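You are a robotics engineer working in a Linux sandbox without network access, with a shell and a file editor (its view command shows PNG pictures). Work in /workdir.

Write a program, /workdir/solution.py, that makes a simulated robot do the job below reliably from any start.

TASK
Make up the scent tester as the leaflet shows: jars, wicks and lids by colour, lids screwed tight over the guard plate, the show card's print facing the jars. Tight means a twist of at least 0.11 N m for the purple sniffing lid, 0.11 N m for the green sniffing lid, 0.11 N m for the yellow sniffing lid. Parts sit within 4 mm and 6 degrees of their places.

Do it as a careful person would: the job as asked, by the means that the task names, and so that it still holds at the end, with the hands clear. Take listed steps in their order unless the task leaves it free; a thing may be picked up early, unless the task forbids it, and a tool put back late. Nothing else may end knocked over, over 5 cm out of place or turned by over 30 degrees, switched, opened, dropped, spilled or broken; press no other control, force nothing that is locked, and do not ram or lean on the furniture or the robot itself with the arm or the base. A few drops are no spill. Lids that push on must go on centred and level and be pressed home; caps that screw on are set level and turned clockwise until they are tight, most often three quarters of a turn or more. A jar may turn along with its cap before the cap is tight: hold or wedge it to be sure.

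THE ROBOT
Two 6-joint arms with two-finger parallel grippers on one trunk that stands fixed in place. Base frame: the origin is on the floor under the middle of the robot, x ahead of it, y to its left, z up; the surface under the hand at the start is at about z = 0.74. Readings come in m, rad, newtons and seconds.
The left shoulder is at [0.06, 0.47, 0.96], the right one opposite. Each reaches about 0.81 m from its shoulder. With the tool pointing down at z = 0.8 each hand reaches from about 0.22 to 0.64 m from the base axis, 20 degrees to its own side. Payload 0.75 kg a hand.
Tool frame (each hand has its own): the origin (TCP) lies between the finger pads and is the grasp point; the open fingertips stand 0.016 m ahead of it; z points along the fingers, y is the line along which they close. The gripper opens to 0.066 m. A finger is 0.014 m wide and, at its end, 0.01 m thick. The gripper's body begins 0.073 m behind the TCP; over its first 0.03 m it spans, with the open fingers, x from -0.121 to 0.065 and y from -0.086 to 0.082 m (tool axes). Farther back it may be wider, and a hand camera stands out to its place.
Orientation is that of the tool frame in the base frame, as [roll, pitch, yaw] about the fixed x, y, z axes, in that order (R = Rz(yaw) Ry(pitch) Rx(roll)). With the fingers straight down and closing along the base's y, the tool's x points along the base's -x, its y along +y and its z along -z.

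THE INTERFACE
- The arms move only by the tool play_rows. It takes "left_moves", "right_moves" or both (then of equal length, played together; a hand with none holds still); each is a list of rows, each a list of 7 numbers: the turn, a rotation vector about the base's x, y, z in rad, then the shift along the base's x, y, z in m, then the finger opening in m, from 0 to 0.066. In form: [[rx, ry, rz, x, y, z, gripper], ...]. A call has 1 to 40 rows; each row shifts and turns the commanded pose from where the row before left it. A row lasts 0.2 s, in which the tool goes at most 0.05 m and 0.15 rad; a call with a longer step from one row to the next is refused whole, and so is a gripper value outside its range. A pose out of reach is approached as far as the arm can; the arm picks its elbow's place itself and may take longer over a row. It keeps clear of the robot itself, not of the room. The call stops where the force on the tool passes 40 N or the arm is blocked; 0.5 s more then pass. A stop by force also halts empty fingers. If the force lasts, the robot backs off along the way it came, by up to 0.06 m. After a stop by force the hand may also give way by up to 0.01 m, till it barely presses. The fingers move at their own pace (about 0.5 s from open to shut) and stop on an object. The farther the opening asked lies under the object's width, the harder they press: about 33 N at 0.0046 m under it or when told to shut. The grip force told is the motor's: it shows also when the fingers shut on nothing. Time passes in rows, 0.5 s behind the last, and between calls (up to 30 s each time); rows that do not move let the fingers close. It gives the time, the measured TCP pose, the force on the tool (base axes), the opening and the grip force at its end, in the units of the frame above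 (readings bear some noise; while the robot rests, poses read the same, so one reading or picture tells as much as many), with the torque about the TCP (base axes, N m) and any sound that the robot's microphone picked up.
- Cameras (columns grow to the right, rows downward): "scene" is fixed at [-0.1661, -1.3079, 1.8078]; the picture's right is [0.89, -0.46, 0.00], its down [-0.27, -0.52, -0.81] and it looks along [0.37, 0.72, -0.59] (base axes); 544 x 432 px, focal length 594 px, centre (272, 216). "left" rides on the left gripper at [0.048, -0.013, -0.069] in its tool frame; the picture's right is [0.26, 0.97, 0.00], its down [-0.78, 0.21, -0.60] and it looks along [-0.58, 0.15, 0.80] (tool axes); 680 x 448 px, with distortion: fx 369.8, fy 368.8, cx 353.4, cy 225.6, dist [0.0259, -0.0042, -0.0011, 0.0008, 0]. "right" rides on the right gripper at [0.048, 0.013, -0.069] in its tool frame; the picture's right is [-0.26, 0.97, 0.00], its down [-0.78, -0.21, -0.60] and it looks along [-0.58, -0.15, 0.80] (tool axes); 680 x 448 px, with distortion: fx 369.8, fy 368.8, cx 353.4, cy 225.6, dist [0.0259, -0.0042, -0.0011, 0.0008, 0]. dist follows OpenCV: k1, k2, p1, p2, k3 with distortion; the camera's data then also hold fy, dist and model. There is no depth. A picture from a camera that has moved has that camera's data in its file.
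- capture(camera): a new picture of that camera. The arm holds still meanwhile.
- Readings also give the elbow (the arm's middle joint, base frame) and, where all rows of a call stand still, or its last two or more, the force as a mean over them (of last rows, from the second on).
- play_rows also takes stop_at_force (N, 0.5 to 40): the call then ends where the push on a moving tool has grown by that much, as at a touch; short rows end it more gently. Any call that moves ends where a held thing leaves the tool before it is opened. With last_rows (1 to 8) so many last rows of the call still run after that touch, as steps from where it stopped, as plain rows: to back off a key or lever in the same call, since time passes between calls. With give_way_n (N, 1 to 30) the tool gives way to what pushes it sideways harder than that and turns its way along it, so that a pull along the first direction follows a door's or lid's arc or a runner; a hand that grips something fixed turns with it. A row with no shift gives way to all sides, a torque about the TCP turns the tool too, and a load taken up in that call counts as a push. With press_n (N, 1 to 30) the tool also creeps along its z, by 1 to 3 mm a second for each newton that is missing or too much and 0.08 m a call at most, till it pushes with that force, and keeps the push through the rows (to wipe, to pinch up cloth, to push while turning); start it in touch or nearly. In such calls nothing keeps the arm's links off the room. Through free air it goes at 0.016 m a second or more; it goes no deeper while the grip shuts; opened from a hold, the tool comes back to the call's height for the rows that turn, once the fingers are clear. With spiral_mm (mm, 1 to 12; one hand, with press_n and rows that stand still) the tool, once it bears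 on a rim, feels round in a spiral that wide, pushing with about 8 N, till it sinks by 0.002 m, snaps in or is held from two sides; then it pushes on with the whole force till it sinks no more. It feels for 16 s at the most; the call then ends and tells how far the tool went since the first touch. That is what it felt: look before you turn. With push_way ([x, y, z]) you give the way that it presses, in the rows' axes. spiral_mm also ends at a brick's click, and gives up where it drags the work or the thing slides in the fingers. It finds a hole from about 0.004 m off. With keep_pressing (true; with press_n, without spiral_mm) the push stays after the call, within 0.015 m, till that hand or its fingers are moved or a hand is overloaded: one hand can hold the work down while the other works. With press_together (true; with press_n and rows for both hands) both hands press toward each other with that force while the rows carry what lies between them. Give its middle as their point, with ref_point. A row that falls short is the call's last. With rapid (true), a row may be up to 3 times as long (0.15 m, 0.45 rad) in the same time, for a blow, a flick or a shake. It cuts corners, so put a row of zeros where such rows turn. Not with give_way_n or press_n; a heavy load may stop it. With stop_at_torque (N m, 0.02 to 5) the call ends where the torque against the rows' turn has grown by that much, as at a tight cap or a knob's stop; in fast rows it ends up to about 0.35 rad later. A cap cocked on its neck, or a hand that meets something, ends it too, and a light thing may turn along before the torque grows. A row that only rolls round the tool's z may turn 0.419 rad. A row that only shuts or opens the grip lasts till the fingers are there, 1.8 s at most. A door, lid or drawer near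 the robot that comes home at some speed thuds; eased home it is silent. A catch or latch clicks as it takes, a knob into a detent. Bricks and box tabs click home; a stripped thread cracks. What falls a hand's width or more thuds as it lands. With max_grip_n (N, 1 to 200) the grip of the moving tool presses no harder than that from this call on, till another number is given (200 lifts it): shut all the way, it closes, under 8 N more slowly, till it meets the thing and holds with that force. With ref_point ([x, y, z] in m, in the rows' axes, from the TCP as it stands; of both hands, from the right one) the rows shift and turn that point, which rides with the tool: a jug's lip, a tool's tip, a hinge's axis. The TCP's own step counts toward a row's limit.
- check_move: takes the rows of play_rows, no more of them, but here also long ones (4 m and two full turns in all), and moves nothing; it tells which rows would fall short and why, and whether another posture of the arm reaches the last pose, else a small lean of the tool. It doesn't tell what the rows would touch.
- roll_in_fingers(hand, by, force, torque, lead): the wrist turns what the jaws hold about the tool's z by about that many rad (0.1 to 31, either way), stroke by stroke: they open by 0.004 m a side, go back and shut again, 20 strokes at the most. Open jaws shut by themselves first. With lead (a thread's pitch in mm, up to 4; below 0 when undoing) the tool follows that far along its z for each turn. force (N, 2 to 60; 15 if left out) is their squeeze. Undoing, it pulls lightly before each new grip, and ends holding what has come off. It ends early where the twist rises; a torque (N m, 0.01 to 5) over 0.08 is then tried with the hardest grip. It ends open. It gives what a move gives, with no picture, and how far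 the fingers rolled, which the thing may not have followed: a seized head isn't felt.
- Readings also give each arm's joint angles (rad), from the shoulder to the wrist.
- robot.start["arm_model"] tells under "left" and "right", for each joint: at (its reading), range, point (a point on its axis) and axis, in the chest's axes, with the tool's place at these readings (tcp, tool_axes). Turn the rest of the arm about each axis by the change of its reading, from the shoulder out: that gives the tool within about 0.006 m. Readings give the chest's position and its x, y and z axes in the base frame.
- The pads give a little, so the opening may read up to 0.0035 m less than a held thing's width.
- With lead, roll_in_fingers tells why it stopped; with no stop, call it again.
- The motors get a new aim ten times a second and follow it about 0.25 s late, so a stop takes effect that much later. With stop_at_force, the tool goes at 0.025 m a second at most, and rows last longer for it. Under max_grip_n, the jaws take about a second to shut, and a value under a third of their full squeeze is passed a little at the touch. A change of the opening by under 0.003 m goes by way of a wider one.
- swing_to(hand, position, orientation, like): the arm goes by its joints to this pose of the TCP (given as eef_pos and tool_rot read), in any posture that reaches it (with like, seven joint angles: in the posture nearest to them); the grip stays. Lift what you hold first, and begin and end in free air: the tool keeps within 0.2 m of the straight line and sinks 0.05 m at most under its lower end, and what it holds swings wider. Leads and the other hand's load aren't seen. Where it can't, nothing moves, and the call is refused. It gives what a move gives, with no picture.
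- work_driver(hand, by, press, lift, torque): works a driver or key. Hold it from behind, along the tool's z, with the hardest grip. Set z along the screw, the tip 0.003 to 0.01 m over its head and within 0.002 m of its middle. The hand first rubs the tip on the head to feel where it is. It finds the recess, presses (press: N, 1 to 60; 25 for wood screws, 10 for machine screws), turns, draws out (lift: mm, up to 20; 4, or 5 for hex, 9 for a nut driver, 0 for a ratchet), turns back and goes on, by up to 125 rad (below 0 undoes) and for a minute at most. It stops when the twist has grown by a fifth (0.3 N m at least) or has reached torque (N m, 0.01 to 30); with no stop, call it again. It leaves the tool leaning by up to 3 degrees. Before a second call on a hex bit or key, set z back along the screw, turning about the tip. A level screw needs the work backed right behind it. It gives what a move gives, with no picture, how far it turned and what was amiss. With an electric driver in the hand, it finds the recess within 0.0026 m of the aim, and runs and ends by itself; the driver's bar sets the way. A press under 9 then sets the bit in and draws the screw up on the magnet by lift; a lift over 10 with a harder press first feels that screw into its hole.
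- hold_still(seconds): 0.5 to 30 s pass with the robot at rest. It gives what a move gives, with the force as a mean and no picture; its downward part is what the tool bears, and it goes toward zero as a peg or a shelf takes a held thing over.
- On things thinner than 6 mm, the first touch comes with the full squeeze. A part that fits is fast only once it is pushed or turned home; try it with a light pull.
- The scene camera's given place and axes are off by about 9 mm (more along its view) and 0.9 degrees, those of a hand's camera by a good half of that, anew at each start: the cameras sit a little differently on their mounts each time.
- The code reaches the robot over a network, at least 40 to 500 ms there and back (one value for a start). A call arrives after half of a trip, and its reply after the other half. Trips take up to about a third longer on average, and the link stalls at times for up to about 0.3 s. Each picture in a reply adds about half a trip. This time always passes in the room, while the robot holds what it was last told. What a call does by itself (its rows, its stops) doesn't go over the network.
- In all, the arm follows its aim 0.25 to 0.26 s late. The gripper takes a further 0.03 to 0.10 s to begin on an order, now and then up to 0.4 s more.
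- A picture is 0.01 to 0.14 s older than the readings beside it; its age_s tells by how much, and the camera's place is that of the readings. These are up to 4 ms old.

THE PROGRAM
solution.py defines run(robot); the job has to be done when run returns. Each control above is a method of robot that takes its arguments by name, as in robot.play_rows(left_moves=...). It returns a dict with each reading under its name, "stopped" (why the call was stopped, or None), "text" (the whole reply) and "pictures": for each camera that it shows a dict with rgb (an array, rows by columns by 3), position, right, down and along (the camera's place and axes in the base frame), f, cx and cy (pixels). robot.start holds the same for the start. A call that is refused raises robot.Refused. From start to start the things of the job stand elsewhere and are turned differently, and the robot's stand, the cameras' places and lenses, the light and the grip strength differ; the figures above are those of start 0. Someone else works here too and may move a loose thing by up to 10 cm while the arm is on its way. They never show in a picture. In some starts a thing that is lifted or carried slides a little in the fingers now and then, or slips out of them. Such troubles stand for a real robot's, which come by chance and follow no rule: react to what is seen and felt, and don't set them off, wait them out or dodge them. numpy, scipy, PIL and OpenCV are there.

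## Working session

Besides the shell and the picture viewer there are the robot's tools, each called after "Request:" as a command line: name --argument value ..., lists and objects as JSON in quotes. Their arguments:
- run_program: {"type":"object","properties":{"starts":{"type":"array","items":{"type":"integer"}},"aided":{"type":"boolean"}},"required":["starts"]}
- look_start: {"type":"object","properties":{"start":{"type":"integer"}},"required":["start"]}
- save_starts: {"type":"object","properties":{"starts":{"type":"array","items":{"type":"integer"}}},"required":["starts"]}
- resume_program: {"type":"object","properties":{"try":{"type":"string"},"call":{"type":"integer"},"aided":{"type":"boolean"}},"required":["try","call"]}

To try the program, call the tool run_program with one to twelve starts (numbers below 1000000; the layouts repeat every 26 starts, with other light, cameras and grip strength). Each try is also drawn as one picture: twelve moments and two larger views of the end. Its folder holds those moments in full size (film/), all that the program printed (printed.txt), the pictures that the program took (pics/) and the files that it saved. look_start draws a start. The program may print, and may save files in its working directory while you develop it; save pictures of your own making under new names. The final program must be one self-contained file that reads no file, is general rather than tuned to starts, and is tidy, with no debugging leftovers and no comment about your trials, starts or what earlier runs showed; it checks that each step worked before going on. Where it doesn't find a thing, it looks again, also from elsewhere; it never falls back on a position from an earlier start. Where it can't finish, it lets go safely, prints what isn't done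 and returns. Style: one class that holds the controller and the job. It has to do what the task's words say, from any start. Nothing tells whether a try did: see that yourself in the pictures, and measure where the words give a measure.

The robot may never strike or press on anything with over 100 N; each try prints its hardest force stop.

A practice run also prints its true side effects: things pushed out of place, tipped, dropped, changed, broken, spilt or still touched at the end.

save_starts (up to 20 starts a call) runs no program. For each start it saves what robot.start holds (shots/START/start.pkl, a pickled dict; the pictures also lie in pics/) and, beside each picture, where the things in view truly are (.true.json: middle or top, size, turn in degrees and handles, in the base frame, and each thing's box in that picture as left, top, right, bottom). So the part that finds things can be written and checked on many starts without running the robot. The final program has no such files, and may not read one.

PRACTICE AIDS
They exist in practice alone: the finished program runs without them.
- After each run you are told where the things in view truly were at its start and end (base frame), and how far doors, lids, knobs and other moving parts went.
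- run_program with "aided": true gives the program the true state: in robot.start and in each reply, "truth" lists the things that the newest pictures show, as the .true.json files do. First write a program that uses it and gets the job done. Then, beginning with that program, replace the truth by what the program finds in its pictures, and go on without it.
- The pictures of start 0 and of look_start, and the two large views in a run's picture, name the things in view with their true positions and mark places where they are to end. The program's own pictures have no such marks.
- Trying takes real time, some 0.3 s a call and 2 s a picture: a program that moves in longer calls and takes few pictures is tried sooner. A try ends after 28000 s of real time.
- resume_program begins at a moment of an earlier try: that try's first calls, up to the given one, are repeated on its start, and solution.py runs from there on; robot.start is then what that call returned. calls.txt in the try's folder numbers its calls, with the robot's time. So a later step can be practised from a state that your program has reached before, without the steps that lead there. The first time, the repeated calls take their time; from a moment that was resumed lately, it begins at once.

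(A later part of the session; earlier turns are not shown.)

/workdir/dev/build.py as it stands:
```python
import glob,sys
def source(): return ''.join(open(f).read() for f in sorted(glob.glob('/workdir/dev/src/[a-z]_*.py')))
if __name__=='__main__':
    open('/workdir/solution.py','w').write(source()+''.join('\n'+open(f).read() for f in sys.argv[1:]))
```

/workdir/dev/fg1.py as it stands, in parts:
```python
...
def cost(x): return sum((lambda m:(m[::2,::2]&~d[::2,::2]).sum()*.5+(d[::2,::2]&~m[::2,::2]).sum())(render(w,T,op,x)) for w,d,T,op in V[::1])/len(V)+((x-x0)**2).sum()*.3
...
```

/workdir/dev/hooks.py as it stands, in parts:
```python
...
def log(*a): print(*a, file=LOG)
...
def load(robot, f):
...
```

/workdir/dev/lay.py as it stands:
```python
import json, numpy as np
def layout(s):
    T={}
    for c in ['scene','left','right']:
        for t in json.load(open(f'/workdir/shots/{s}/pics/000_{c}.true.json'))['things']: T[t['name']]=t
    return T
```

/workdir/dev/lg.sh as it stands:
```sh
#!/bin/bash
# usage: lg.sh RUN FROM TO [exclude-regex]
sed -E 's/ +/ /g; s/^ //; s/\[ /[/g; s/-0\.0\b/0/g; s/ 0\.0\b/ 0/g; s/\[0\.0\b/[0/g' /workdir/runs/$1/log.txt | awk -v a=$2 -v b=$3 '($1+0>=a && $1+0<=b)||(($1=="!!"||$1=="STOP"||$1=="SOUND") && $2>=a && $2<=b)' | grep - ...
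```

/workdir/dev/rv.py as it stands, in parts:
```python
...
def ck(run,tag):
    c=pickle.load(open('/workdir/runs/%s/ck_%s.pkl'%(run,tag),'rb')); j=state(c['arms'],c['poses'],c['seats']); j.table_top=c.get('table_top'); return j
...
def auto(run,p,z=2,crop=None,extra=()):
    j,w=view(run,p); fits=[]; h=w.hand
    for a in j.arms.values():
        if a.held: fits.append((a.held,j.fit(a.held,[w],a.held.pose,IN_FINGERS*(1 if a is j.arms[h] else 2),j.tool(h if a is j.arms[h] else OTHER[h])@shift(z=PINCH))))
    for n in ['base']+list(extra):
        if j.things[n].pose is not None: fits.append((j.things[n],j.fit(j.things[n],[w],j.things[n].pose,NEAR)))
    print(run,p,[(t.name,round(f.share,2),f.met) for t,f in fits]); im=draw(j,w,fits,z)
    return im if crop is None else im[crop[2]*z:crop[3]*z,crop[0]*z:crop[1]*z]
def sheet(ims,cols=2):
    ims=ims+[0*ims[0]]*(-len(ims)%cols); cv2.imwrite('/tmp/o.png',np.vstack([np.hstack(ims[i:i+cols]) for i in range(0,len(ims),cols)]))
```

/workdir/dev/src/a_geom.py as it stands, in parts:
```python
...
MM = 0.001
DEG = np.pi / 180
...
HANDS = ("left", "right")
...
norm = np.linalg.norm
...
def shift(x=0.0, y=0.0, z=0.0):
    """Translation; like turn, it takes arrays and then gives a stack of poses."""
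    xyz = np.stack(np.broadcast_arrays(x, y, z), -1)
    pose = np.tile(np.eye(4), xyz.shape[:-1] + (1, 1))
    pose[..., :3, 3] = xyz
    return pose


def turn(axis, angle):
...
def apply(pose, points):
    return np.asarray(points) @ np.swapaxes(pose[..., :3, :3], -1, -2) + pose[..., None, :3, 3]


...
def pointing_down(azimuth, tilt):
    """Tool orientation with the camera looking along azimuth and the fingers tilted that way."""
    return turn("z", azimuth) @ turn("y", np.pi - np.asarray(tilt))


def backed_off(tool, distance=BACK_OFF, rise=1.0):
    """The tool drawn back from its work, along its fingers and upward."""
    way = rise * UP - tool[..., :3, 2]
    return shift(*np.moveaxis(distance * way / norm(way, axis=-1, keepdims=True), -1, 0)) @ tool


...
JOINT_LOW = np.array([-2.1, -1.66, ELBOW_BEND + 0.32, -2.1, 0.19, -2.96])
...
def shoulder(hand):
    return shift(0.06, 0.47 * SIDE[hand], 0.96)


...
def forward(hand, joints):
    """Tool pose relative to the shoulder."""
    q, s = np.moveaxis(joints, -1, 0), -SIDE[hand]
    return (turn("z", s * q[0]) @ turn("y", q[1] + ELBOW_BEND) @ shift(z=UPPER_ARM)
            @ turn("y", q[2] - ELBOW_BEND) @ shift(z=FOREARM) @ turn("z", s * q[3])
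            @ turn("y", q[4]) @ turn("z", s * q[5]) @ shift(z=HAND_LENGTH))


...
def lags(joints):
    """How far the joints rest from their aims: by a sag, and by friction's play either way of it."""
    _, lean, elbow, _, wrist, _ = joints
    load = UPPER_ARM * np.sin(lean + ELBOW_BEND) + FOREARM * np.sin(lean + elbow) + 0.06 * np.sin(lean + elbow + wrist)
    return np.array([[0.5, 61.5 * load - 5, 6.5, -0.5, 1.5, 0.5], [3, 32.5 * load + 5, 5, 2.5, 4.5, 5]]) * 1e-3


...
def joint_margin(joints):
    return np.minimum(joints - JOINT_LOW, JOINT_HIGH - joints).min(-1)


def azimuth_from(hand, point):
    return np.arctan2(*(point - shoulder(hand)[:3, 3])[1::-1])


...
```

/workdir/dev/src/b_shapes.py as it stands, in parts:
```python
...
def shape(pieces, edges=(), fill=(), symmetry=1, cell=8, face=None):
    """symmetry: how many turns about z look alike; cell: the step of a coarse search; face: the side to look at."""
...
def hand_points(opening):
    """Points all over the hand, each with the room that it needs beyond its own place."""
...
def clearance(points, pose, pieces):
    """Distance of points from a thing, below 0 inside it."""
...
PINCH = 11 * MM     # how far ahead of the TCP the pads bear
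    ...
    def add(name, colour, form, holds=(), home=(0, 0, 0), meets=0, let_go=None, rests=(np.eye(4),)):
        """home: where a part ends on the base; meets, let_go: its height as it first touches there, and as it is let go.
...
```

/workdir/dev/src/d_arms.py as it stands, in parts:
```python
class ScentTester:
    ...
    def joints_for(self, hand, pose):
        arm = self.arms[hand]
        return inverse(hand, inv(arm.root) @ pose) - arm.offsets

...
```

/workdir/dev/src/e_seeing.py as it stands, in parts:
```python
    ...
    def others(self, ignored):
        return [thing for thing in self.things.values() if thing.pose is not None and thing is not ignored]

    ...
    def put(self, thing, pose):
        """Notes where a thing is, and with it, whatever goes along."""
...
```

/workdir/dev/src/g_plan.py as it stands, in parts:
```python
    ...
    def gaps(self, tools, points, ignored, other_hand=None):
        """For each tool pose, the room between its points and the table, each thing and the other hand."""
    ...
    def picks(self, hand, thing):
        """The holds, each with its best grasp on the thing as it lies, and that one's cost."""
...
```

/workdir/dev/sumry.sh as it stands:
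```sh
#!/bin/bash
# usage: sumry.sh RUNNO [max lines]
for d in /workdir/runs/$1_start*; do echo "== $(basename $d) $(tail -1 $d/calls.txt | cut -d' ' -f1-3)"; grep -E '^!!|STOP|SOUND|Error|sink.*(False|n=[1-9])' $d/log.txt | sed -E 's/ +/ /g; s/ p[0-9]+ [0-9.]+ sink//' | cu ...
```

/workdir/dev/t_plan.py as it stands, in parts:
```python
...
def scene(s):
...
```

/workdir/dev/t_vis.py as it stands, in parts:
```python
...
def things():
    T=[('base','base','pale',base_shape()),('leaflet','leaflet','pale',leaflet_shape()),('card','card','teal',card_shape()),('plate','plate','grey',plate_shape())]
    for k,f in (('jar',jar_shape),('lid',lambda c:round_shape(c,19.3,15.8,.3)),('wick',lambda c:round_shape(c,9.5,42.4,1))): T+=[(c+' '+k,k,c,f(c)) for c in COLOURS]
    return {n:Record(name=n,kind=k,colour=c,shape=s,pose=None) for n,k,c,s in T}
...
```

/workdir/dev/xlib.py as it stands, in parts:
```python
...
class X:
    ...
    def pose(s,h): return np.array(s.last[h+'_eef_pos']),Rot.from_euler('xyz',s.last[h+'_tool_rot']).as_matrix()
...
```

```bash
cd /workdir/dev; ./sumry.sh 034 14 | grep -vE 'sink.*True' ; cat /tmp/dry_a.txt /tmp/dry_b.txt | grep -B1 '^   '; wc -l /tmp/dry_?.txt
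```

```text
== 034_start134 624 1229.1 s
 74 purple jar to -10 True n=1 (0.6 -0.9 -3.7) (-0.7 0.6 -13.1)
 99 green jar to -6 True n=1 (2.4 -1.7 -2.0) (-0.4 0.5 -7.6)
!! 187 p58 sight the base isn't where it was [base 0.60/209][base 0.26/195]
 293 purple lid to -4 True n=1 (1.1 0.2 0.3) (-1.2 -0.6 -5.4)
 463 yellow lid to -4 True n=2 (1.6 1.6 -0.3) (0.4 1.1 -0.7) (-1.9 -2.2 -5.5)
 577 card to -3 False n=3 (-0.2 0.4 0.2) (1.7 1.4 2.3) (-0.9 -1.2 0.4) (0.7 2.0 3.3)
!! 578 p128 advance the card won't go into its place [base 0.80/64][card 1.00/35]
 608 card to -3 True n=3 (2.0 2.2 0.3) (0.1 -0.3 -0.7) (-0.3 -0.4 -1.9) (0.3 0.9 -3.2)
== 034_start135 635 1346.1 s
 73 purple jar to -6 True n=1 (-0.0 -0.7 -2.9) (0.0 -0.9 -5.8)
!! 116 p41 sight the base isn't where it was [base 0.33/60][base 0.04/114]
!! 281 p83 sight the purple lid isn't where it was [purple lid 0.00/68]
 327 purple lid to -4 True n=3 (1.9 1.3 0.3) (0.8 -0.6 -0.0) (0.7 0.0 -0.3) (-1.0 -1.4 -6.0)
 623 card to -3 True n=1 (0.7 0.7 -1.2) (-1.2 -0.3 -7.7)
== 034_start136 629 1258.1 s
!! 128 p42 sight the yellow jar isn't where it was [yellow jar 0.02/128][yellow jar 0.96/133]
 152 yellow jar to -6 True n=1 (1.5 1.5 -2.3) (-1.8 -0.9 -8.6)
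 284 plate to -6 False n=3 (1.6 1.6 -0.5) (0.8 1.0 -0.7) (0.5 -0.7 -0.9) (0.2 -0.2 -1.3)
!! 285 p81 advance the plate won't go into its place [base 1.00/84][plate 0.82/202]
 297 plate to -6 False n=3 (1.3 1.8 -1.7) (1.2 0.3 -1.7) (0.7 0.1 -2.1) (0.2 0.8 -2.4)
!! 298 p83 advance the plate won't go into its place [base 1.00/83][plate 0.78/202]
 358 purple lid to -4 True n=3 (1.8 0.4 -0.1) (0.9 1.8 -0.2) (-0.1 -0.5 -1.1) (-1.1 -1.3 -6.4)
 455 green lid to -4 True n=2 (1.8 2.3 -0.2) (0.3 1.0 -0.4) (-2.0 -0.9 -4.9)
 617 card to -3 True n=1 (2.5 1.9 -0.1) (-1.0 -1.2 -5.8)
== 034_start137 594 1226.2 s
 99 green jar to -6 True n=1 (0.5 -1.6 -3.1) (0.1 1.0 -11.0)
 169 purple wick to -6 False n=3 (0.7 1.5 -1.0) (-0.9 -0.5 -2.5) (0.7 1.3 -2.0) (-0.3 -1.2 -3.0)
!! 170 p52 advance the purple wick won't go into its place [base 0.94/145][purple wick 0.94/28]
 294 purple lid to -4 True n=2 (2.3 1.0 0.5) (-1.2 1.1 -0.3) (-1.7 -0.5 -4.3)
 391 green lid to -4 True n=2 (1.2 1.8 0.1) (-0.1 -0.2 0.4) (-1.1 -0.7 -6.1)
 485 yellow lid to -4 True n=1 (1.2 1.2 0.6) (-0.4 -1.9 -5.6)
== 034_start139 556 1296.4 s
 77 purple jar to -6 True n=1 (0.2 -0.3 -3.2) (-0.5 0.4 -7.4)
 105 green jar to -6 True n=1 (0.8 0.7 -3.2) (-0.7 -0.6 -8.5)
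 146 yellow jar to -6 True n=1 (1.2 1.6 -2.5) (0.1 0.5 -7.8)
 170 purple wick to -6 True n=1 (1.9 -2.4 -2.7) (-2.1 4.5 -15.3)
 292 purple lid to -4 True n=1 (0.9 0.5 -0.7) (-0.1 -0.4 -6.0)
 368 green lid to -4 True n=2 (2.0 1.1 0.3) (1.8 0.8 -0.1) (-1.5 -1.8 -5.3)
 455 yellow lid to -4 True n=1 (0.2 0.4 -0.1) (-1.3 -0.2 -5.6)
 544 card to -3 True n=1 (1.8 1.1 0.1) (-1.7 -2.2 -7.9)
== 034_start145 495 1083.1 s
 316 green lid to -4 True n=2 (0.5 1.9 0.1) (-0.1 1.5 -0.7) (-1.6 -2.1 -4.2)
 392 yellow lid to -4 True n=2 (0.7 1.9 -0.3) (-0.3 1.4 -1.6) (-1.0 -1.4 -5.6)
== 034_start147 749 1661.0 s
 74 purple jar to -6 True n=1 (0.3 0.5 -2.8) (-0.4 1.1 -7.9)
 288 plate to -6 True n=2 (1.7 3.0 -0.4) (1.7 -0.5 -1.7) (-1.8 -2.5 -7.5)
 311 purple lid to -4 True n=1 (-1.1 0.1 0.0) (0.1 1.1 -5.6)
 483 yellow lid to -4 True n=2 (1.6 1.0 0.6) (0.7 1.6 -0.1) (-1.8 -1.0 -4.1)
 633 card to -3 False n=3 (1.1 1.5 -0.8) (-1.6 2.7 2.9) (1.4 -2.1 1.5) (0.1 2.6 9.1)
!! 634 p133 advance the card won't go into its place [base 0.90/69][card 0.89/34]
 666 card to -3 False n=3 (1.1 0.8 -0.7) (-2.0 2.1 2.5) (2.4 -1.3 0.7) (-0.5 2.3 5.6)
!! 667 p138 advance the card won't go into its place [base 0.94/66][card 0.91/30]
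 690 card to -3 False n=3 (1.1 1.9 0.5) (-0.5 1.7 2.9) (2.0 1.1 10.9) (-2.0 -3.4 2.7)
!! 691 p142 advance the card won't go into its place [base 0.94/71][card 0.95/32]
 735 card to -3 True n=2 (0.9 1.9 -0.1) (-0.3 0.1 -1.5) (-1.5 -0.2 -6.0)
 740 card to -8 True n=1 (0.3 -1.1 -2.7) (-3.2 -3.7 -15.5)
== 034_start149 547 1018.1 s
 70 purple jar to -6 True n=1 (1.3 0.9 -3.3) (-0.5 -0.3 -9.0)
 343 green lid to -4 True n=1 (1.1 0.8 -1.0) (-0.8 -1.3 -6.3)
 422 yellow lid to -4 True n=1 (0.8 1.6 0.2) (0.0 -0.9 -6.1)
== 034_start151 609 1220.0 s
!! 64 p27 play the purple jar has slipped from the fingers [purple jar 0.95/107]
 103 purple jar to -10 True n=1 (0.7 -0.9 -3.4) (0.0 0.0 -13.3)
 316 purple lid to -4 True n=2 (0.4 1.8 -0.4) (2.4 1.2 -0.6) (-1.4 -2.1 -6.1)
 396 green lid to -4 True n=3 (0.6 0.9 0.2) (0.8 1.2 0.1) (0.5 0.8 -0.1) (-1.5 -2.0 -5.8)
 509 yellow lid to -4 True n=1 (0.9 0.9 -0.6) (-0.9 0.2 -6.3)
 600 card to -3 True n=1 (2.6 0.5 -1.7) (-0.4 -1.4 -16.0)
== 034_start152 209 529.0 s
!! 57 p25 sight the purple jar isn't where it was [purple jar 0.16/109][purple jar 0.87/138]
!! 61 p25 advance no way was found to take the purple jar to its place [purple jar 0.16/109][purple jar 0.87/138]
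!! 82 p33 advance no way was found to take the purple jar to its place [base 0.95/1600][card 0.86/291]
!! 100 p41 advance no way was found to take the purple jar to its place [base 0.95/1596][card 0.85/294]
!! 118 p49 advance no way was found to take the purple jar to its place [base 0.95/1586][card 0.90/292]
!! 136 p57 advance no way was found to take the purple jar to its place [base 0.95/1598][card 0.81/295]
!! 154 p65 advance no way was found to take the purple jar to its place [base 0.96/1616][card 0.91/293]
!! 172 p73 advance no way was found to take the purple jar to its place [base 0.92/1608][card 0.78/296]
!! 190 p81 advance no way was found to take the purple jar to its place [base 0.95/1602][card 0.87/290]
!! 208 p89 advance no way was found to take the purple jar to its place [base 0.95/1591][card 0.89/298]
== 034_start154 598 1182.2 s
 71 purple jar to -6 True n=1 (1.4 -1.0 -2.5) (-0.4 -0.2 -7.7)
 96 green jar to -10 True n=1 (1.2 0.8 -3.5) (-0.1 0.1 -11.0)
 296 purple lid to -4 True n=1 (0.3 1.4 -0.2) (-1.4 -1.9 -4.8)
 406 green lid to -4 True n=1 (1.4 1.5 -0.8) (-1.4 -1.0 -5.1)
 489 yellow lid to -4 True n=1 (2.0 0.3 0.0) (-1.3 0.7 -3.2)
 586 card to -3 True n=1 (0.7 -0.0 -2.0) (-0.0 -0.1 -8.5)
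== 034_start155 575 1329.6 s
 156 yellow jar to -10 True n=1 (1.0 0.4 -3.6) (-0.7 0.6 -11.7)
 281 purple lid to -4 True n=1 (1.1 1.6 -0.5) (-0.7 -2.0 -5.8)
 442 yellow lid to -4 True n=2 (2.2 1.1 0.5) (-1.0 0.3 -0.6) (-0.7 0.2 -6.0)
 553 card to -3 True n=1 (1.1 -0.1 -0.9) (0.5 0.0 -3.7)
 559 card to -8 True n=2 (0.9 0.2 -3.2) (2.7 -1.4 -2.8) (-0.6 1.4 -7.0)
5  pj:L52 gj:R45 yj:L30 pw:L15R15 gw:L38 yw:L23 pp:R7R7 pl:R23 gl:R15 yl:R0 cc:R7x0 32s
      cc/r slide short 4
  27 /tmp/dry_a.txt
  39 /tmp/dry_b.txt
  66 total
```

```bash
cd /workdir/dev; ./lg.sh 034_start152 54 66 'solve|XXXX' | tail -12; ls /workdir/runs/034_start152/ck*; grep -E 'leaflet' /workdir/runs/034_start152/log.txt | head
```

```text
56 p24 travel left r[0.1 -0.3 0] t[1.8 -0.4 1.4] q[0.76 0.89 1.14 -0.85 0.57 1.24]
57 p25 locate purple jar 0.8768115942028986 [699.60 70.00 739.87] -9 up 1.0
!! 57 sight the purple jar isn't where it was [purple jar 0.16/109][purple jar 0.87/138]
59 p25 fingers 66.0 -> 66.1 0.1N
61 p25 fingers 66.0 -> 66.1 0.1N
61 p25 recover ok
61 p25 plan ======== purple jar left cost inf direct tilt 60 w 40 sq False
!! 61 advance no way was found to take the purple jar to its place [purple jar 0.16/109][purple jar 0.87/138]
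63 p25 fingers 66.0 -> 66.1 0.0N
65 p25 fingers 66.0 -> 66.1 0.0N
65 p25 recover ok
66 p25 travel left r[0.5 0.2 0.2] t[0.1 0.3 -1.2] q[1.02 0.32 1.31 -0.08 1.41 0.48]
/workdir/runs/034_start152/ck_0036.pkl
/workdir/runs/034_start152/ck_0054.pkl
/workdir/runs/034_start152/ck_0082.pkl
/workdir/runs/034_start152/ck_0100.pkl
/workdir/runs/034_start152/ck_0118.pkl
/workdir/runs/034_start152/ck_0136.pkl
/workdir/runs/034_start152/ck_0154.pkl
/workdir/runs/034_start152/ck_0172.pkl
/workdir/runs/034_start152/ck_0190.pkl
/workdir/runs/034_start152/ck_0208.pkl
```

```bash
cd /workdir/dev; cat > t_x.py <<'E'
from rv import *
j=ck('034_start152','0082'); t=j.things['purple jar']; G=t.grasps; print(t.pose[:3,3], j.things['leaflet'].pose[:3,3])
T=t.pose@G.pick; q=j.joints_for('left',T); m=joint_margin(q)
for k in np.argsort(-m)[:8]:
    g=j.gaps(T[k][None],hand_points(round(G.opening[k],3)),t)[0]
    print(q[k],'%.3f'%m[k],G.cost[k].round(1),G.width[k],'tilt %.0f'%(np.arccos(-T[k][2,2])/DEG),'gap',(g.min()/MM).round(),g.argmin(),[joint_margin(j.joints_for('left',a)).round(3) for a in (backed_off(T[k]),shift(z=.028)@T[k])])
for z in (29,36,52,55):
  for tl in (45,49,52.5,56,60,64):
    az=azimuth_from('left',t.pose[:3,3]); best=0
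    for dr in np.arange(-.04,.04,.001):
        P=shift(*t.pose[:3,3])@turn('z',az)@shift(dr,0,z*MM)@pointing_down(0,tl*DEG)@shift(z=-PINCH)
        qq=j.joints_for('left',P)
        if qq[1]<1.2 and qq[2]>JOINT_LOW[2]: best=(round(dr/MM),qq)
    print(z,tl,*best)
E
python3 t_x.py
```

```text
[  0.70   0.07   0.74] [  0.70  -0.21   0.74]
[  0.54   1.22   0.64   0.25   0.39  -0.30] -0.017 5.3 0.0294 tilt 52 gap 11.0 10 [np.float64(0.146), np.float64(0.038)]
[  0.55   1.22   0.74   0.33   0.30   2.77] -0.018 8.4 0.04 tilt 52 gap -11.0 0 [np.float64(0.061), np.float64(0.044)]
[  0.61   1.22   0.63  -0.43   0.41   0.54] -0.025 5.3 0.0294 tilt 52 gap 21.0 10 [np.float64(0.17), np.float64(0.03)]
[  0.59   1.23   0.72  -0.28   0.29  -2.80] -0.027 6.2 0.04 tilt 52 gap -11.0 0 [np.float64(0.049), np.float64(0.035)]
[  0.65   1.25   0.76  -1.21   0.29  -1.76] -0.048 4.4 0.04 tilt 60 gap -32.0 0 [np.float64(0.094), np.float64(0.02)]
[  0.65   1.25   0.76  -1.21   0.29   1.38] -0.048 4.4 0.04 tilt 60 gap -2.0 10 [np.float64(0.094), np.float64(0.02)]
[  0.65   1.25   0.83  -1.94   0.31   2.10] -0.054 4.0 0.04 tilt 67 gap -9.0 0 [np.float64(-0.018), np.float64(0.018)]
[  0.65   1.25   0.83  -1.94   0.31  -1.04] -0.054 4.0 0.04 tilt 67 gap -51.0 0 [np.float64(-0.018), np.float64(0.018)]
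29 45 -21 [  0.57   1.20   0.70  -0.05   0.46   0.08]
29 49 -15 [  0.57   1.20   0.74  -0.06   0.35   0.08]
29 52.5 -11 [  0.57   1.19   0.78  -0.06   0.26   0.09]
29 56 -8 [  0.57   1.20   0.81  -0.08   0.16   0.10]
29 60 -6 [  0.57   1.20   0.86  -0.16   0.04   0.18]
29 64 -6 [  0.57   1.20   0.90  -3.11   0.07   3.14]
36 45 -19 [  0.57   1.20   0.68  -0.05   0.49   0.08]
36 49 -12 [  0.57   1.20   0.71  -0.06   0.38   0.08]
36 52.5 -8 [  0.57   1.20   0.75  -0.06   0.28   0.09]
36 56 -4 [  0.57   1.20   0.78  -0.07   0.19   0.10]
36 60 -2 [  0.57   1.20   0.83  -0.11   0.07   0.14]
36 64 -2 [  0.57   1.20   0.88  -3.07   0.04   3.09]
52 45 -15 [  0.57   1.19   0.63  -0.05   0.54   0.08]
52 49 -7 [  0.57   1.20   0.65  -0.06   0.44   0.08]
52 52.5 -2 [  0.57   1.20   0.69  -0.06   0.34   0.08]
52 56 2 [  0.57   1.20   0.72  -0.06   0.24   0.09]
52 60 5 [  0.57   1.20   0.77  -0.08   0.13   0.11]
52 64 6 [  0.57   1.20   0.82  -0.39   0.01   0.41]
55 45 -14 [  0.57   1.20   0.61  -0.05   0.55   0.08]
55 49 -7 [  0.57   1.19   0.65  -0.06   0.44   0.08]
55 52.5 -1 [  0.57   1.20   0.68  -0.06   0.35   0.08]
55 56 3 [  0.57   1.20   0.71  -0.06   0.25   0.09]
55 60 6 [  0.57   1.20   0.76  -0.08   0.14   0.11]
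55 64 7 [  0.57   1.20   0.81  -0.27   0.02   0.29]
```

```bash
cd /workdir/dev; python3 - <<'E'
import glob,re,numpy as np
n=0
for f in sorted(glob.glob('/workdir/runs/0*_start*/log.txt')):
    L=open(f).read().split('\n'); first={}; last={}; full='yellow lid done True' in '\n'.join(L); n+=full
    picked=set()
    for l in L:
        m=re.search(r'locate (\w+(?: \w+)?) [01]\.\d* \[\s*([-\d.]+)\s+([-\d.]+)',l)
        if m:
            k=m.group(1); p=np.array([float(m.group(2)),float(m.group(3))])
            if k in last and k not in picked and np.linalg.norm(p-last[k])>20:
                r=min(np.linalg.norm(p-(60,470)),np.linalg.norm(p-(60,-470))); r0=min(np.linalg.norm(last[k]-(60,470)),np.linalg.norm(last[k]-(60,-470)))
                print(f.split('/')[3],l.split()[0],k,last[k].round(),'->',p.round(),'d %.0f r %.0f->%.0f'%(np.linalg.norm(p-last[k]),r0,r))
            last[k]=p
        m=re.search(r'measure_held (\w+(?: \w+)?) share',l) or re.search(r'the (\w+(?: \w+)?) has slipped',l) or re.search(r'DROP (\w+ \w+)',l)
        if m: picked.add(m.group(1))
print(n)
E
grep -c . /dev/null; grep -h "has slipped" /workdir/runs/0{19,2[0-9],30,34}_start*/log.txt | sed -E 's/ +/ /g' | cut -d' ' -f2,5-8 | sort -n | tr '\n' ';'
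```

```text
028_start0 113 green jar [420.  99.] -> [422.  66.] d 32 r 517->542
029_start4 57 purple jar [656. 223.] -> [724. 279.] d 88 r 645->691
030_start30 391 green lid [ 366. -192.] -> [ 419. -252.] d 80 r 414->420
030_start30 632 card [ 667. -218.] -> [ 592. -229.] d 76 r 657->584
030_start31 139 yellow jar [544.  78.] -> [528.  93.] d 23 r 623->600
030_start43 82 green jar [474.  76.] -> [538.  73.] d 63 r 572->621
034_start135 303 purple lid [ 519. -369.] -> [ 430. -382.] d 90 r 470->381
034_start152 57 purple jar [623.  81.] -> [700.  70.] d 77 r 685->754
46
0
64 the purple jar has;64 the purple jar has;64 the purple jar has;64 the purple jar has;64 the purple jar has;64 the purple jar has;66 the purple jar has;66 the purple jar has;66 the purple jar has;89 the green jar has;111 the yellow jar has;113 yellow jar has slipped;118 the green jar has;119 the green jar has;120 the yellow jar has;124 the green jar has;125 the green jar has;127 the green jar has;131 the green jar has;172 the yellow jar has;175 the yellow jar has;185 the yellow jar has;207 the yellow jar has;229 the purple wick has;241 the yellow jar has;242 the purple wick has;253 the purple wick has;260 the plate has slipped;293 the purple wick has;308 the yellow wick has;326 the yellow wick has;332 the yellow wick has;336 the green jar has;382 the plate has slipped;388 the yellow wick has;392 the plate has slipped;444 the plate has slipped;524 card has slipped from;
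```

```bash
cd /workdir/dev; cat t_plan.py | head -40; cat > t_mv.py <<'E'
from t_plan import *
from collections import Counter
rng=np.random.default_rng(1); tot=Counter(); bad=Counter()
for n in range(26):
    j=scene(n); front=j.table_top[:,0].min()-.02
    for p in j.parts:
        P0=p.pose; H0=j.things['holder'].pose
        for k in range(int(sys.argv[1])):
            a=rng.uniform(0,2*np.pi); d=rng.uniform(.06,.1); P=shift(d*np.cos(a),d*np.sin(a))@P0@turn('z',rng.normal(0,.2))
            pts=apply(P,p.shape.edges.point)
            if p.kind=='card' or min(clearance(pts,o.pose,o.shape.pieces).min() for o in j.others(p))<.01 or pts[:,0].min()<front: continue
            j.put(p,P); tot[p.kind]+=1
            if all(np.isinf(j.picks(h,p).cost.min()) for h in HANDS):
                r=min(norm(P[:2,3]-shoulder(h)[:2,3]) for h in HANDS); g=min((clearance(pts,o.pose,o.shape.pieces).min(),o.name) for o in j.others(p))
                bad[p.kind]+=1; print(n,p.name,(P[:2,3]/MM).round(),'r %.0f'%(r/MM),'%.0f %s'%(g[0]/MM,g[1]))
        j.put(p,P0); j.things['holder'].pose=H0; p.seat=p.home; p.pose=j.base.pose@p.home
print(tot,bad)
E
pkill -f dry.py; time OMP_NUM_THREADS=1 python3 t_mv.py 4
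```

```text
import build,time,sys,pickle
from lay import layout
exec(build.source())
np.set_printoptions(linewidth=200,formatter={'float':lambda v:'%6.2f'%v})
TN={'base':'tester base','card':'teal show card','plate':'guard plate',**{c+' jar':c+' scent jar' for c in COLOURS},**{c+' wick':c+' scent wick' for c in COLOURS},**{c+' lid':c+' sniffing lid' for c in COLOURS}}
def tpose(t): return shift(*t['centre'][:2],TABLE+(.006 if 'card' in t['name'] else 0))@turn('z',t['yaw']*DEG)
def scene(s):
    j=ScentTester(Record(start=pickle.load(open('/workdir/shots/0/start.pkl','rb')))); T=layout(s)
    for n,t in TN.items(): j.things[n].pose=tpose(T[t])
    j.things['holder'].pose=j.things['card'].pose@shift(z=-.006)
    P=np.vstack([apply(t.pose,t.shape.corners) for t in j.others(None)]); pl=apply(j.things['plate'].pose,j.things['plate'].shape.corners); B=j.things['base'].pose
    mid=P[abs(P[:,1]-(B[1,3]-.06))<.21]
    j.things['leaflet'].pose=shift(max(.68,mid[:,0].max()+.015),B[1,3]-.06,TABLE)@turn('z',-np.pi/2)
    j.things['left neighbour'].pose=shift(.55,P[:,1].max()+.05,TABLE); j.things['right neighbour'].pose=shift(.55,P[:,1].min()-.05,TABLE)@np.diag([1,-1,1,1.])
    for h in HANDS: j.arms[h].joints=j.joints_for(h,shift(0.25, 0.42 * SIDE[h], 1.02) @ pointing_down(0, 0))
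    x0={5:.42,8:.37}.get(s,.32); j.table_top=np.stack(grid((x0,.75),(P[:,1].min()-.03,P[:,1].max()+.03)),-1); j.unsurveyed=False
    return j
def tilt(T): return round(np.arcsin(-T[2,0])/DEG)
if __name__=='__main__':
  for s in (range(26) if len(sys.argv)<2 else map(int,sys.argv[1:])):
    j=scene(s); out=[]; t0=time.time()
    for th in j.parts:
        n=th.name; txt=n[0]+n.split()[-1][0]+':'
        for k in range(3):
            p=j.plan(th)
            if np.isinf(p.cost): txt+='FAIL'; break
            txt+='%s%d%s%s'%(p.hand[0].upper(),tilt(th.grasps.held[p.grasp]),'n' if th.grasps.width[p.grasp]<.035 and th.kind!='wick' and th.kind!='card' else '','' if th.grasps.square[p.grasp] else 's')
            if p.taker is not None: txt+='~%d(%.0f)'%(tilt(th.grasps.held[p.taker]),p.cost); break
            if p.stop is None: txt+='(%.0f)'%p.cost; break
            txt+='>'; th.pose=p.stop
        th.pose=j.base.pose@th.home
        if th.kind=='lid':
            try: h,S=j.plan_stroke(th); txt+='@%s%d/%d'%(h[0].upper(),tilt(S[0]),len(S))
            except RuntimeError: txt+='@FAIL'
        out.append(txt)
    print(s,' '.join(out[:7] if 0 else out),'%.0fs'%(time.time()-t0),flush=True)
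0 green wick [775.00 139.00] r 788 90 leaflet
0 green wick [749.00  38.00] r 814 18 leaflet
5 purple jar [684.00  16.00] r 772 27 leaflet
5 purple jar [661.00  21.00] r 750 50 leaflet
5 green wick [726.00 101.00] r 761 35 leaflet
5 green wick [722.00 102.00] r 758 36 leaflet
8 purple wick [741.00 115.00] r 768 14 leaflet
11 green wick [753.00 100.00] r 786 33 leaflet
11 green wick [779.00 160.00] r 783 79 leaflet
15 green wick [766.00 221.00] r 749 44 leaflet
15 green wick [783.00 263.00] r 752 69 leaflet
17 purple jar [801.00 125.00] r 817 63 leaflet
17 purple jar [819.00 144.00] r 826 84 leaflet
22 green wick [681.00  49.00] r 751 36 leaflet
22 green wick [725.00 126.00] r 749 115 leaflet
Counter({'wick': 284, 'lid': 207, 'jar': 144, 'plate': 19}) Counter({'wick': 11, 'jar': 4})
real	1m45.956s
user	1m45.055s
sys	0m0.504s
```

```bash
cd /workdir/dev; ./lg.sh 034_start147 590 668 'solve|XXXX|sight base' | cut -c1-130| head -64; ./lg.sh 034_start134 555 578 'solve|XXXX|sight' | head -20
```

```text
590 p121 wrist_torque 0.32 turned 13.4 g 13 p [0.60 1.10 10.70]
592 p121 fingers 56.0 -> 56.6 0.0N
594 p121 fingers 66.0 -> 66.1 0.1N
595 p122 sight yellow lid share 1.00 met 62 n2 r[-0.1 0.3 0] t[0 0 0.4] seat r[-0.5 0.7 0] t[-0.6 -0.6 1.3]
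595 p122 advance CK yellow lid done True cpu 149
595 p122 plan ======== card right cost 7.7 direct tilt 15 w 3 sq False
596 p122 travel right r[-0.5 0.3 0.5] t[-0.6 0.2 -1.6] q[0.53 0.96 0.60 -0.33 1.50 2.09]
597 p123 sight card share 0.84 met 95 n1 r[0 0.9 -0.3] t[-1.5 -1.8 0.1]
598 p123 slide r[-0.1 0.4 0.1] t[-0.2 -0.5 -0.6] Fz 3
598 p123 settle r[-0.1 0.4 0.1] t[-0.1 -0.6 -1.6]
599 p124 sight card share 0.83 met 97 n1 r[0 0 0] t[-0.2 -1.2 0.1]
600 p124 slide r[-0.1 0.2 -0.2] t[1.0 -0.1 0.2] Fz 3
600 p124 settle r[-0.1 0.2 -0.2] t[1.0 -0.3 -0.8]
601 p124 fingers 0 -> 4.3 33.3N
602 p124 slide r[0.3 -0.9 -0.2] t[2.7 1.4 8.0] Fz -2
603 p125 measure_held card share 0.91 met 29 n1 r[0.1 0.5 0] t[0.1 0.2 0.3]
603 p125 advance CK card done False cpu 152
603 p125 plan ======== card right cost 0.7 direct held
604 p125 travel right r[0 -0.2 -0.2] t[0.8 -0.1 1.2] q[0.95 0.99 0.56 -0.19 1.44 0.88]
605 p125 travel left r[-0.2 0.1 0] t[0.3 -2.0 0.2] q[0.52 0.32 1.62 0.47 0.88 -1.85]
607 p127 measure_held card share 0.44 met 19 n3 r[0.4 -0.2 2.3] t[2.1 -1.6 -1.0]
611 p127 settle r[-0.2 0.1 0.3] t[-0.3 0.1 1.8]
613 p129 measure_held card share 0.97 met 31 n3 r[-0.6 -0.3 -2.0] t[0.4 1.5 -1.2]
616 p129 settle r[0.1 0 -0.3] t[0.9 0.9 0.2]
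618 p131 measure_held card share 0.95 met 31 n3 r[0 0 -0.2] t[0 0.1 0]
618 p131 settle r[0.1 -0.1 -0.4] t[0.9 0.7 0.2]
619 p132 sight card share 0.84 met 31 n2 r[0.1 0 -0.1] t[0 0.1 0]
624 p132 settle r[0 0 0.1] t[-0.1 0 1.1]
625 p133 sight card share 0.89 met 31 n2 r[0 0 0.1] t[0 -0.1 0]
629 p133 settle r[0 0 0] t[-0.5 -0.3 -0.9]
630 p133 slide r[-0.5 0.2 0] t[-0.7 -0.6 -2.7] Fz -0
633 p133 sink card to -3 False n=3 (1.1 1.5 -0.8) (-1.6 2.7 2.9) (1.4 -2.1 1.5) (0.1 2.6 9.1)
633 p133 lower card False 25.1
634 p133 slide r[-0.1 0 0] t[-0.1 -0.1 -1.5] Fz -3
!! 634 advance the card won't go into its place [base 0.90/69][card 0.89/34]
636 p133 fingers 66.0 -> 66.1 0.0N
638 p133 fingers 66.0 -> 66.1 0.1N
639 p133 slide r[0.1 0.1 0.2] t[-0.4 0.5 -0.2] Fz -3
639 p133 recover ok
639 p133 plan ======== card right cost 1.8 direct held
640 p133 travel left r[-0.2 0.3 -0.2] t[0.3 -0.9 0.4] q[0.23 -0.54 2.21 0.05 1.48 0.31]
641 p133 travel right r[-0.4 0.3 0.1] t[-2.4 0.2 -2.5] q[0.94 1.00 0.51 -0.19 1.47 0.87]
642 p133 travel left r[-0.2 0.4 0.3] t[1.2 0 -0.8] q[0.53 0.32 1.61 0.47 0.89 -1.84]
644 p135 measure_held card share 1.00 met 30 n3 r[0 0 -0.1] t[4.3 -0.1 -0.5]
644 p135 settle r[-0.1 0 0] t[0.3 1.1 -1.7]
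645 p136 sight card share 1.00 met 31 n2 r[0.2 0 -0.2] t[0 0.2 0]
650 p136 settle r[-0.3 0.2 0.2] t[0.9 0.2 -0.7]
651 p137 sight card share 0.87 met 31 n2 r[0 0 -0.1] t[0 -0.2 0]
656 p137 settle r[-0.2 -0.3 -0.1] t[1.5 -1.4 2.8]
657 p138 sight card share 0.91 met 28 n2 r[0 0 0] t[0 0 0]
662 p138 settle r[0 -0.3 -0.2] t[0.6 0.1 2.4]
663 p138 slide r[-0.3 0.4 0] t[-0.4 -0.3 -2.8] Fz 0
666 p138 sink card to -3 False n=3 (1.1 0.8 -0.7) (-2.0 2.1 2.5) (2.4 -1.3 0.7) (-0.5 2.3 5.6)
666 p138 lower card False 21.6
667 p138 slide r[0 -0.1 0] t[-0.4 0.5 2.3] Fz -2
!! 667 advance the card won't go into its place [base 0.94/66][card 0.91/30]
555 p123 slide r[0.3 -0.4 -0.2] t[3.4 3.0 4.0] Fz -3
556 p124 measure_held card share 1.00 met 46 n1 r[0.1 -0.5 0] t[0 -0.6 0.3]
556 p124 advance CK card done False cpu 162
556 p124 plan ======== card right cost 0.4 direct held
558 p124 travel right r[-0.3 -0.1 0.1] t[0.1 -2.3 3.3] q[0.94 0.93 0.66 -0.05 1.68 -0.53]
559 p124 travel left r[0.2 -0.2 0.1] t[0.4 1.2 1.1] q[1.40 0.30 1.60 -0.49 1.12 0.55]
561 p126 measure_held card share 1.00 met 46 n3 r[-0.7 -0.5 -0.4] t[-1.5 0.9 -2.1]
564 p126 settle r[-0.4 0.2 -0.2] t[0.5 -1.3 -0.1]
567 p127 settle r[0.4 -0.3 -0.2] t[-0.1 -0.4 -0.8]
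573 p128 settle r[0.8 -0.1 -0.1] t[1.4 0.9 2.1]
574 p128 slide r[-0.1 0.2 0] t[0.5 -0.2 -3.7] Fz 0
577 p128 sink card to -3 False n=3 (-0.2 0.4 0.2) (1.7 1.4 2.3) (-0.9 -1.2 0.4) (0.7 2.0 3.3)
577 p128 lower card False 19.3
578 p128 slide r[0.3 -0.1 0] t[0.5 0.7 0.2] Fz -5
!! 578 advance the card won't go into its place [base 0.80/64][card 1.00/35]
```

```bash
cd /workdir/dev; cat > t_x.py <<'E'
from rv import *
np.set_printoptions(formatter={'float':lambda v:'%6.1f'%v})
for run,a,b in (('034_start134',570,578),('034_start147',626,634),('034_start147',686,691)):
    P=pickle.load(open('/workdir/runs/%s/plays.pkl'%run,'rb')); last=None
    for p in P:
        if a<=p[0]<=b:
            n,h,aim,q=p[:4]; s,pl=lags(q)
            if last is not None: print(n,'daim',(aim-last[0])*1e3,'dq',(q-last[1])*1e3,'lead/play',(aim+s-q)/pl, 'dz aim %.1f'%((forward(h,aim)-forward(h,last[0]))[2,3]/MM))
            last=aim,q
    print(q)
E
python3 t_x.py
```

```text
571 daim [  -0.3   -0.3   -0.7    0.4    1.1   -0.2] dq [  -0.2   -0.5   11.2    0.8   -4.4   -0.3] lead/play [   0.2    0.1   -0.9    0.6    0.8    0.1] dz aim 0.4
572 daim [   6.0   -0.7    3.7   -8.8   -2.5   -0.3] dq [   1.7    0.5    0.1   -0.0   -0.6   -0.3] lead/play [   1.6    0.0   -0.2   -2.9    0.4    0.1] dz aim -0.6
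573 daim [  -0.4   -0.0    0.5    0.2   -0.9   -0.2] dq [   0.5    1.0   -1.4   -0.9    2.2    0.4] lead/play [   1.3   -0.0    0.2   -2.4   -0.3   -0.0] dz aim -0.2
574 daim [ -11.6  -30.6   49.3   14.9  -52.5    0.6] dq [  -3.4  -15.0   46.3    5.4  -46.6    1.1] lead/play [  -1.4   -0.7    0.8    1.4   -1.6   -0.2] dz aim 1.8
575 daim [  -0.7    1.0    2.0   -0.3   -1.9   -0.5] dq [  -3.4   -9.1    9.3    3.6  -10.9    5.6] lead/play [  -0.6   -0.3   -0.7   -0.2    0.3   -1.4] dz aim -1.2
576 daim [   1.0    0.4    4.0    0.8    6.0    0.5] dq [   1.4   -2.8   12.7   -1.0    0.0   -5.9] lead/play [  -0.7   -0.1   -2.4    0.5    1.7   -0.1] dz aim -1.3
577 daim [  -0.1    1.6    0.1    0.0   -8.9    0.5] dq [   0.1   -3.5   -4.3    1.9   -5.1    1.5] lead/play [  -0.8    0.1   -1.5   -0.3    0.8   -0.3] dz aim -1.1
578 daim [   1.2  -26.7   -7.9    0.3   13.8   -0.6] dq [   0.3   -1.3  -12.1   -0.8   18.7   -0.6] lead/play [  -0.5   -1.0   -0.7    0.2   -0.3   -0.3] dz aim 17.2
[   0.9    0.9    0.8   -0.1    1.6   -0.5]
627 daim [  -6.0    0.3    1.3    0.3   -0.6    2.2] dq [  -1.6   -1.9  -11.2   -0.6    3.1   -2.0] lead/play [  -1.2   -0.1   -1.1    0.2    1.1    0.1] dz aim -0.6
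628 daim [   2.0    0.3    3.2   -0.3   -0.9   -0.6] dq [  -0.3   -1.4    4.4    0.0   -6.2   -1.7] lead/play [  -0.4   -0.0   -1.4    0.1    2.3    0.3] dz aim -1.2
629 daim [   0.5   -0.2    4.4   -0.1   -1.9    6.5] dq [  -1.0    1.4   -6.2    1.2    8.2    2.8] lead/play [   0.1   -0.1    0.7   -0.4    0.0    1.1] dz aim -1.3
630 daim [   2.6  -17.6   45.4   -2.8  -45.7    9.9] dq [  -0.0   -8.7   50.2   -1.2  -48.8   10.9] lead/play [   1.0   -0.4   -0.2   -1.1    0.7    0.9] dz aim -2.6
631 daim [   0.1    0.2    2.8    0.4    6.2   -0.9] dq [   6.7   -7.1    2.1   -4.9    6.3   16.1] lead/play [  -1.2   -0.1   -0.1    1.0    0.7   -2.5] dz aim -1.3
632 daim [  -4.9    0.8    2.3   -1.8   -0.1   -4.5] dq [  -5.9   -7.4   19.4   -5.4   -8.9   -4.2] lead/play [  -0.9    0.2   -3.5    2.4    2.7   -2.6] dz aim -1.2
633 daim [   4.4    1.4    1.1    2.1   -5.2    5.1] dq [   2.5    0.3  -26.0    8.3   16.1   -4.1] lead/play [  -0.2    0.2    1.9   -0.1   -2.1   -0.7] dz aim -1.1
634 daim [   0.4   -2.0   -2.6   -0.0    3.5    5.0] dq [  -0.5   -1.4    1.5    1.3   -1.7   -0.7] lead/play [   0.0    0.2    1.1   -0.6   -0.9    0.4] dz aim 2.0
[   1.0    1.0    0.6   -0.2    1.4    0.9]
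688 daim [  -0.5    0.1    2.9    0.1    7.7   -1.7] dq [   2.0   -6.5    4.6   -0.4    4.0    8.4] lead/play [  -0.5   -0.5    0.8    0.1    0.4   -1.1] dz aim -1.4
689 daim [  -2.9    0.6    2.4   -1.0    2.2   -3.1] dq [  -3.2   -5.2  -15.8   -1.2   14.8   -4.9] lead/play [  -0.4   -0.2    4.5    0.1   -2.4   -0.7] dz aim -1.3
690 daim [   1.9    0.0    2.8    1.1    7.9    0.6] dq [   1.3   -0.4   26.1   -0.6   -5.0    2.2] lead/play [  -0.2   -0.2   -0.2    0.8    0.4   -1.1] dz aim -1.3
691 daim [   0.3    1.1  -21.2   -1.2   19.7   -1.2] dq [   0.0   -3.0   -0.5   -0.5    8.9   -2.6] lead/play [  -0.1   -0.1   -4.3    0.5    2.8   -0.8] dz aim 5.8
[   0.9    1.0    0.6   -0.2    1.4    0.9]
```

```bash
cd /workdir/dev; ./lg.sh 034_start136 250 330 'solve|XXXX|sight base|travel|fingers' | cut -c1-120| head -60; cat > t_x.py <<'E'
from rv import *
sheet([auto('034_start136',81,1),auto('034_start136',83,1),auto('034_start134',58,1),auto('034_start135',41,1)])
E
python3 t_x.py
```

```text
250 p73 slide r[0.1 0.1 0.1] t[0.1 -0.5 -0.2] Fz 3
250 p73 settle r[0.1 0.1 0.1] t[0.3 -0.6 -1.2]
252 p73 slide r[0.2 0.2 -0.1] t[-0.3 -0.4 -1.4] Fz -5
253 p74 measure_held plate share 0.81 met 130 n1 r[-2.1 -0.4 1.1] t[-0.5 0.6 1.7]
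253 p74 advance CK plate done False cpu 123
253 p74 plan ======== plate left cost 3.5 table held
255 p75 measure_held plate share 0.85 met 135 n1 r[-0.4 0.2 -0.1] t[0.1 -0.1 -0.2]
256 p75 settle r[-0.2 0 -0.1] t[-0.4 -0.6 0.5]
257 p75 slide r[0.1 0.4 -0.1] t[-1.0 0.7 -2.2] Fz 8
262 p76 sight plate share 0.85 met 270 n1 r[-0.2 0.1 0.1] t[-0.1 0.2 -1.2]
262 p76 advance CK plate done False cpu 133
262 p76 plan ======== plate right cost 0.7 direct tilt 7 w 49 sq True
265 p77 sight plate share 0.76 met 166 n1 r[0.7 0.1 0.1] t[0 1.8 -0.7]
266 p77 slide r[0.2 0.1 -0.2] t[-0.7 0.5 0.9] Fz 3
266 p77 settle r[0.2 0.1 -0.2] t[-0.7 0.6 -0.1]
267 p78 sight plate share 0.80 met 175 n1 r[0.2 -0.1 0.1] t[0.3 0.1 0.6]
268 p78 slide r[0 0.2 0.1] t[-0.5 -0.4 1.3] Fz 2
268 p78 settle r[0 0.2 0.1] t[-0.5 -0.4 0.3]
270 p78 slide r[0.4 -0.2 0.2] t[0.9 1.5 2.6] Fz -6
271 p79 measure_held plate share 0.79 met 161 n5 r[0.2 0.2 -0.1] t[0.6 -0.2 -0.8]
271 p79 advance CK plate done False cpu 136
271 p79 plan ======== plate right cost 0.4 direct held
273 p80 measure_held plate share 0.79 met 160 n5 r[0 0.7 0.2] t[0.5 0.2 -1.3]
278 p80 settle r[0.4 -0.2 0] t[0.7 0.4 1.3]
279 p81 measure_held plate share 0.82 met 166 n2 r[-0.3 0.2 0.4] t[0.2 0.4 -0.3]
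280 p81 settle r[0.2 -0.1 -0.1] t[-0.1 -0.5 0.6]
281 p81 slide r[-0.3 0.1 -0.3] t[-1.5 -1.5 -5.5] Fz 10
284 p81 sink plate to -6 False n=3 (1.6 1.6 -0.5) (0.8 1.0 -0.7) (0.5 -0.7 -0.9) (0.2 -0.2 -1.3)
284 p81 lower plate False 16.6
285 p81 slide r[0.2 -0.4 0.1] t[1.2 0.2 2.7] Fz -6
!! 285 advance the plate won't go into its place [base 1.00/84][plate 0.82/202]
286 p81 slide r[-0.1 0.2 0.1] t[0.2 -0.2 -1.4] Fz -5
286 p81 recover ok
286 p81 plan ======== plate right cost 1.4 direct held
288 p82 measure_held plate share 0.81 met 164 n2 r[-0.1 2.2 -0.5] t[-0.1 -0.7 0.1]
291 p82 settle r[0.5 -0.3 -0.1] t[0.5 -0.1 0.9]
292 p83 measure_held plate share 0.82 met 166 n3 r[0.2 -0.4 0.1] t[-0.4 0.2 0.8]
293 p83 settle r[0.2 0.1 0.2] t[-0.3 0.2 1.3]
294 p83 slide r[-0.5 0.1 0.1] t[-1.2 -1.6 -4.3] Fz 11
297 p83 sink plate to -6 False n=3 (1.3 1.8 -1.7) (1.2 0.3 -1.7) (0.7 0.1 -2.1) (0.2 0.8 -2.4)
297 p83 lower plate False 15.5
298 p83 slide r[0 -0.3 -0.1] t[-0.5 -1.0 2.6] Fz -6
!! 298 advance the plate won't go into its place [base 1.00/83][plate 0.78/202]
299 p83 slide r[0 -0.1 0.3] t[-0.5 -1.3 0] Fz -6
299 p83 recover ok
299 p83 plan ======== plate right cost 3.5 table held
301 p84 measure_held plate share 0.15 met 30 n31 r[0 1.6 0] t[0 0 -0.2]
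302 p84 settle r[-0.1 0.2 -0.1] t[-0.5 -0.3 -1.2]
303 p84 slide r[-0.2 -0.1 -0.3] t[0 -0.2 -2.6] Fz 7
308 p85 sight plate share 0.77 met 164 n1 r[0.5 0.1 0.1] t[0 0.8 -1.5]
308 p85 advance CK plate done False cpu 153
308 p85 plan ======== plate right cost 0.7 direct tilt 7 w 49 sq True
310 p86 sight plate share 0.76 met 166 n1 r[0.2 0 0.2] t[-0.1 0.3 -0.4]
311 p86 slide r[0.1 -0.3 -0.1] t[1.0 0.5 0.3] Fz 3
312 p86 settle r[0.1 0 0] t[0.3 0.1 -1.2]
313 p87 sight plate share 0.80 met 175 n1 r[0 0 0] t[-0.2 -0.1 0.6]
314 p87 slide r[-0.3 0.3 0] t[-1.1 -0.8 -0.1] Fz 4
315 p87 settle r[0 0.1 0] t[-0.2 0.2 -1.1]
317 p87 slide r[0.1 -0.1 0] t[0.8 0.8 1.4] Fz -5
318 p88 measure_held plate share 0.77 met 156 n9 r[0.2 0.2 -0.1] t[0.1 -0.2 0.7]
034_start136 81 [('plate', np.float64(0.82), 166), ('base', np.float64(1.0), 84)]
034_start136 83 [('plate', np.float64(0.78), 158), ('base', np.float64(1.0), 83)]
034_start134 58 [('yellow wick', 1.0, 33), ('base', np.float64(0.59), 126)]
034_start135 41 [('yellow jar', np.float64(0.83), 90), ('base', np.float64(0.33), 20)]
```

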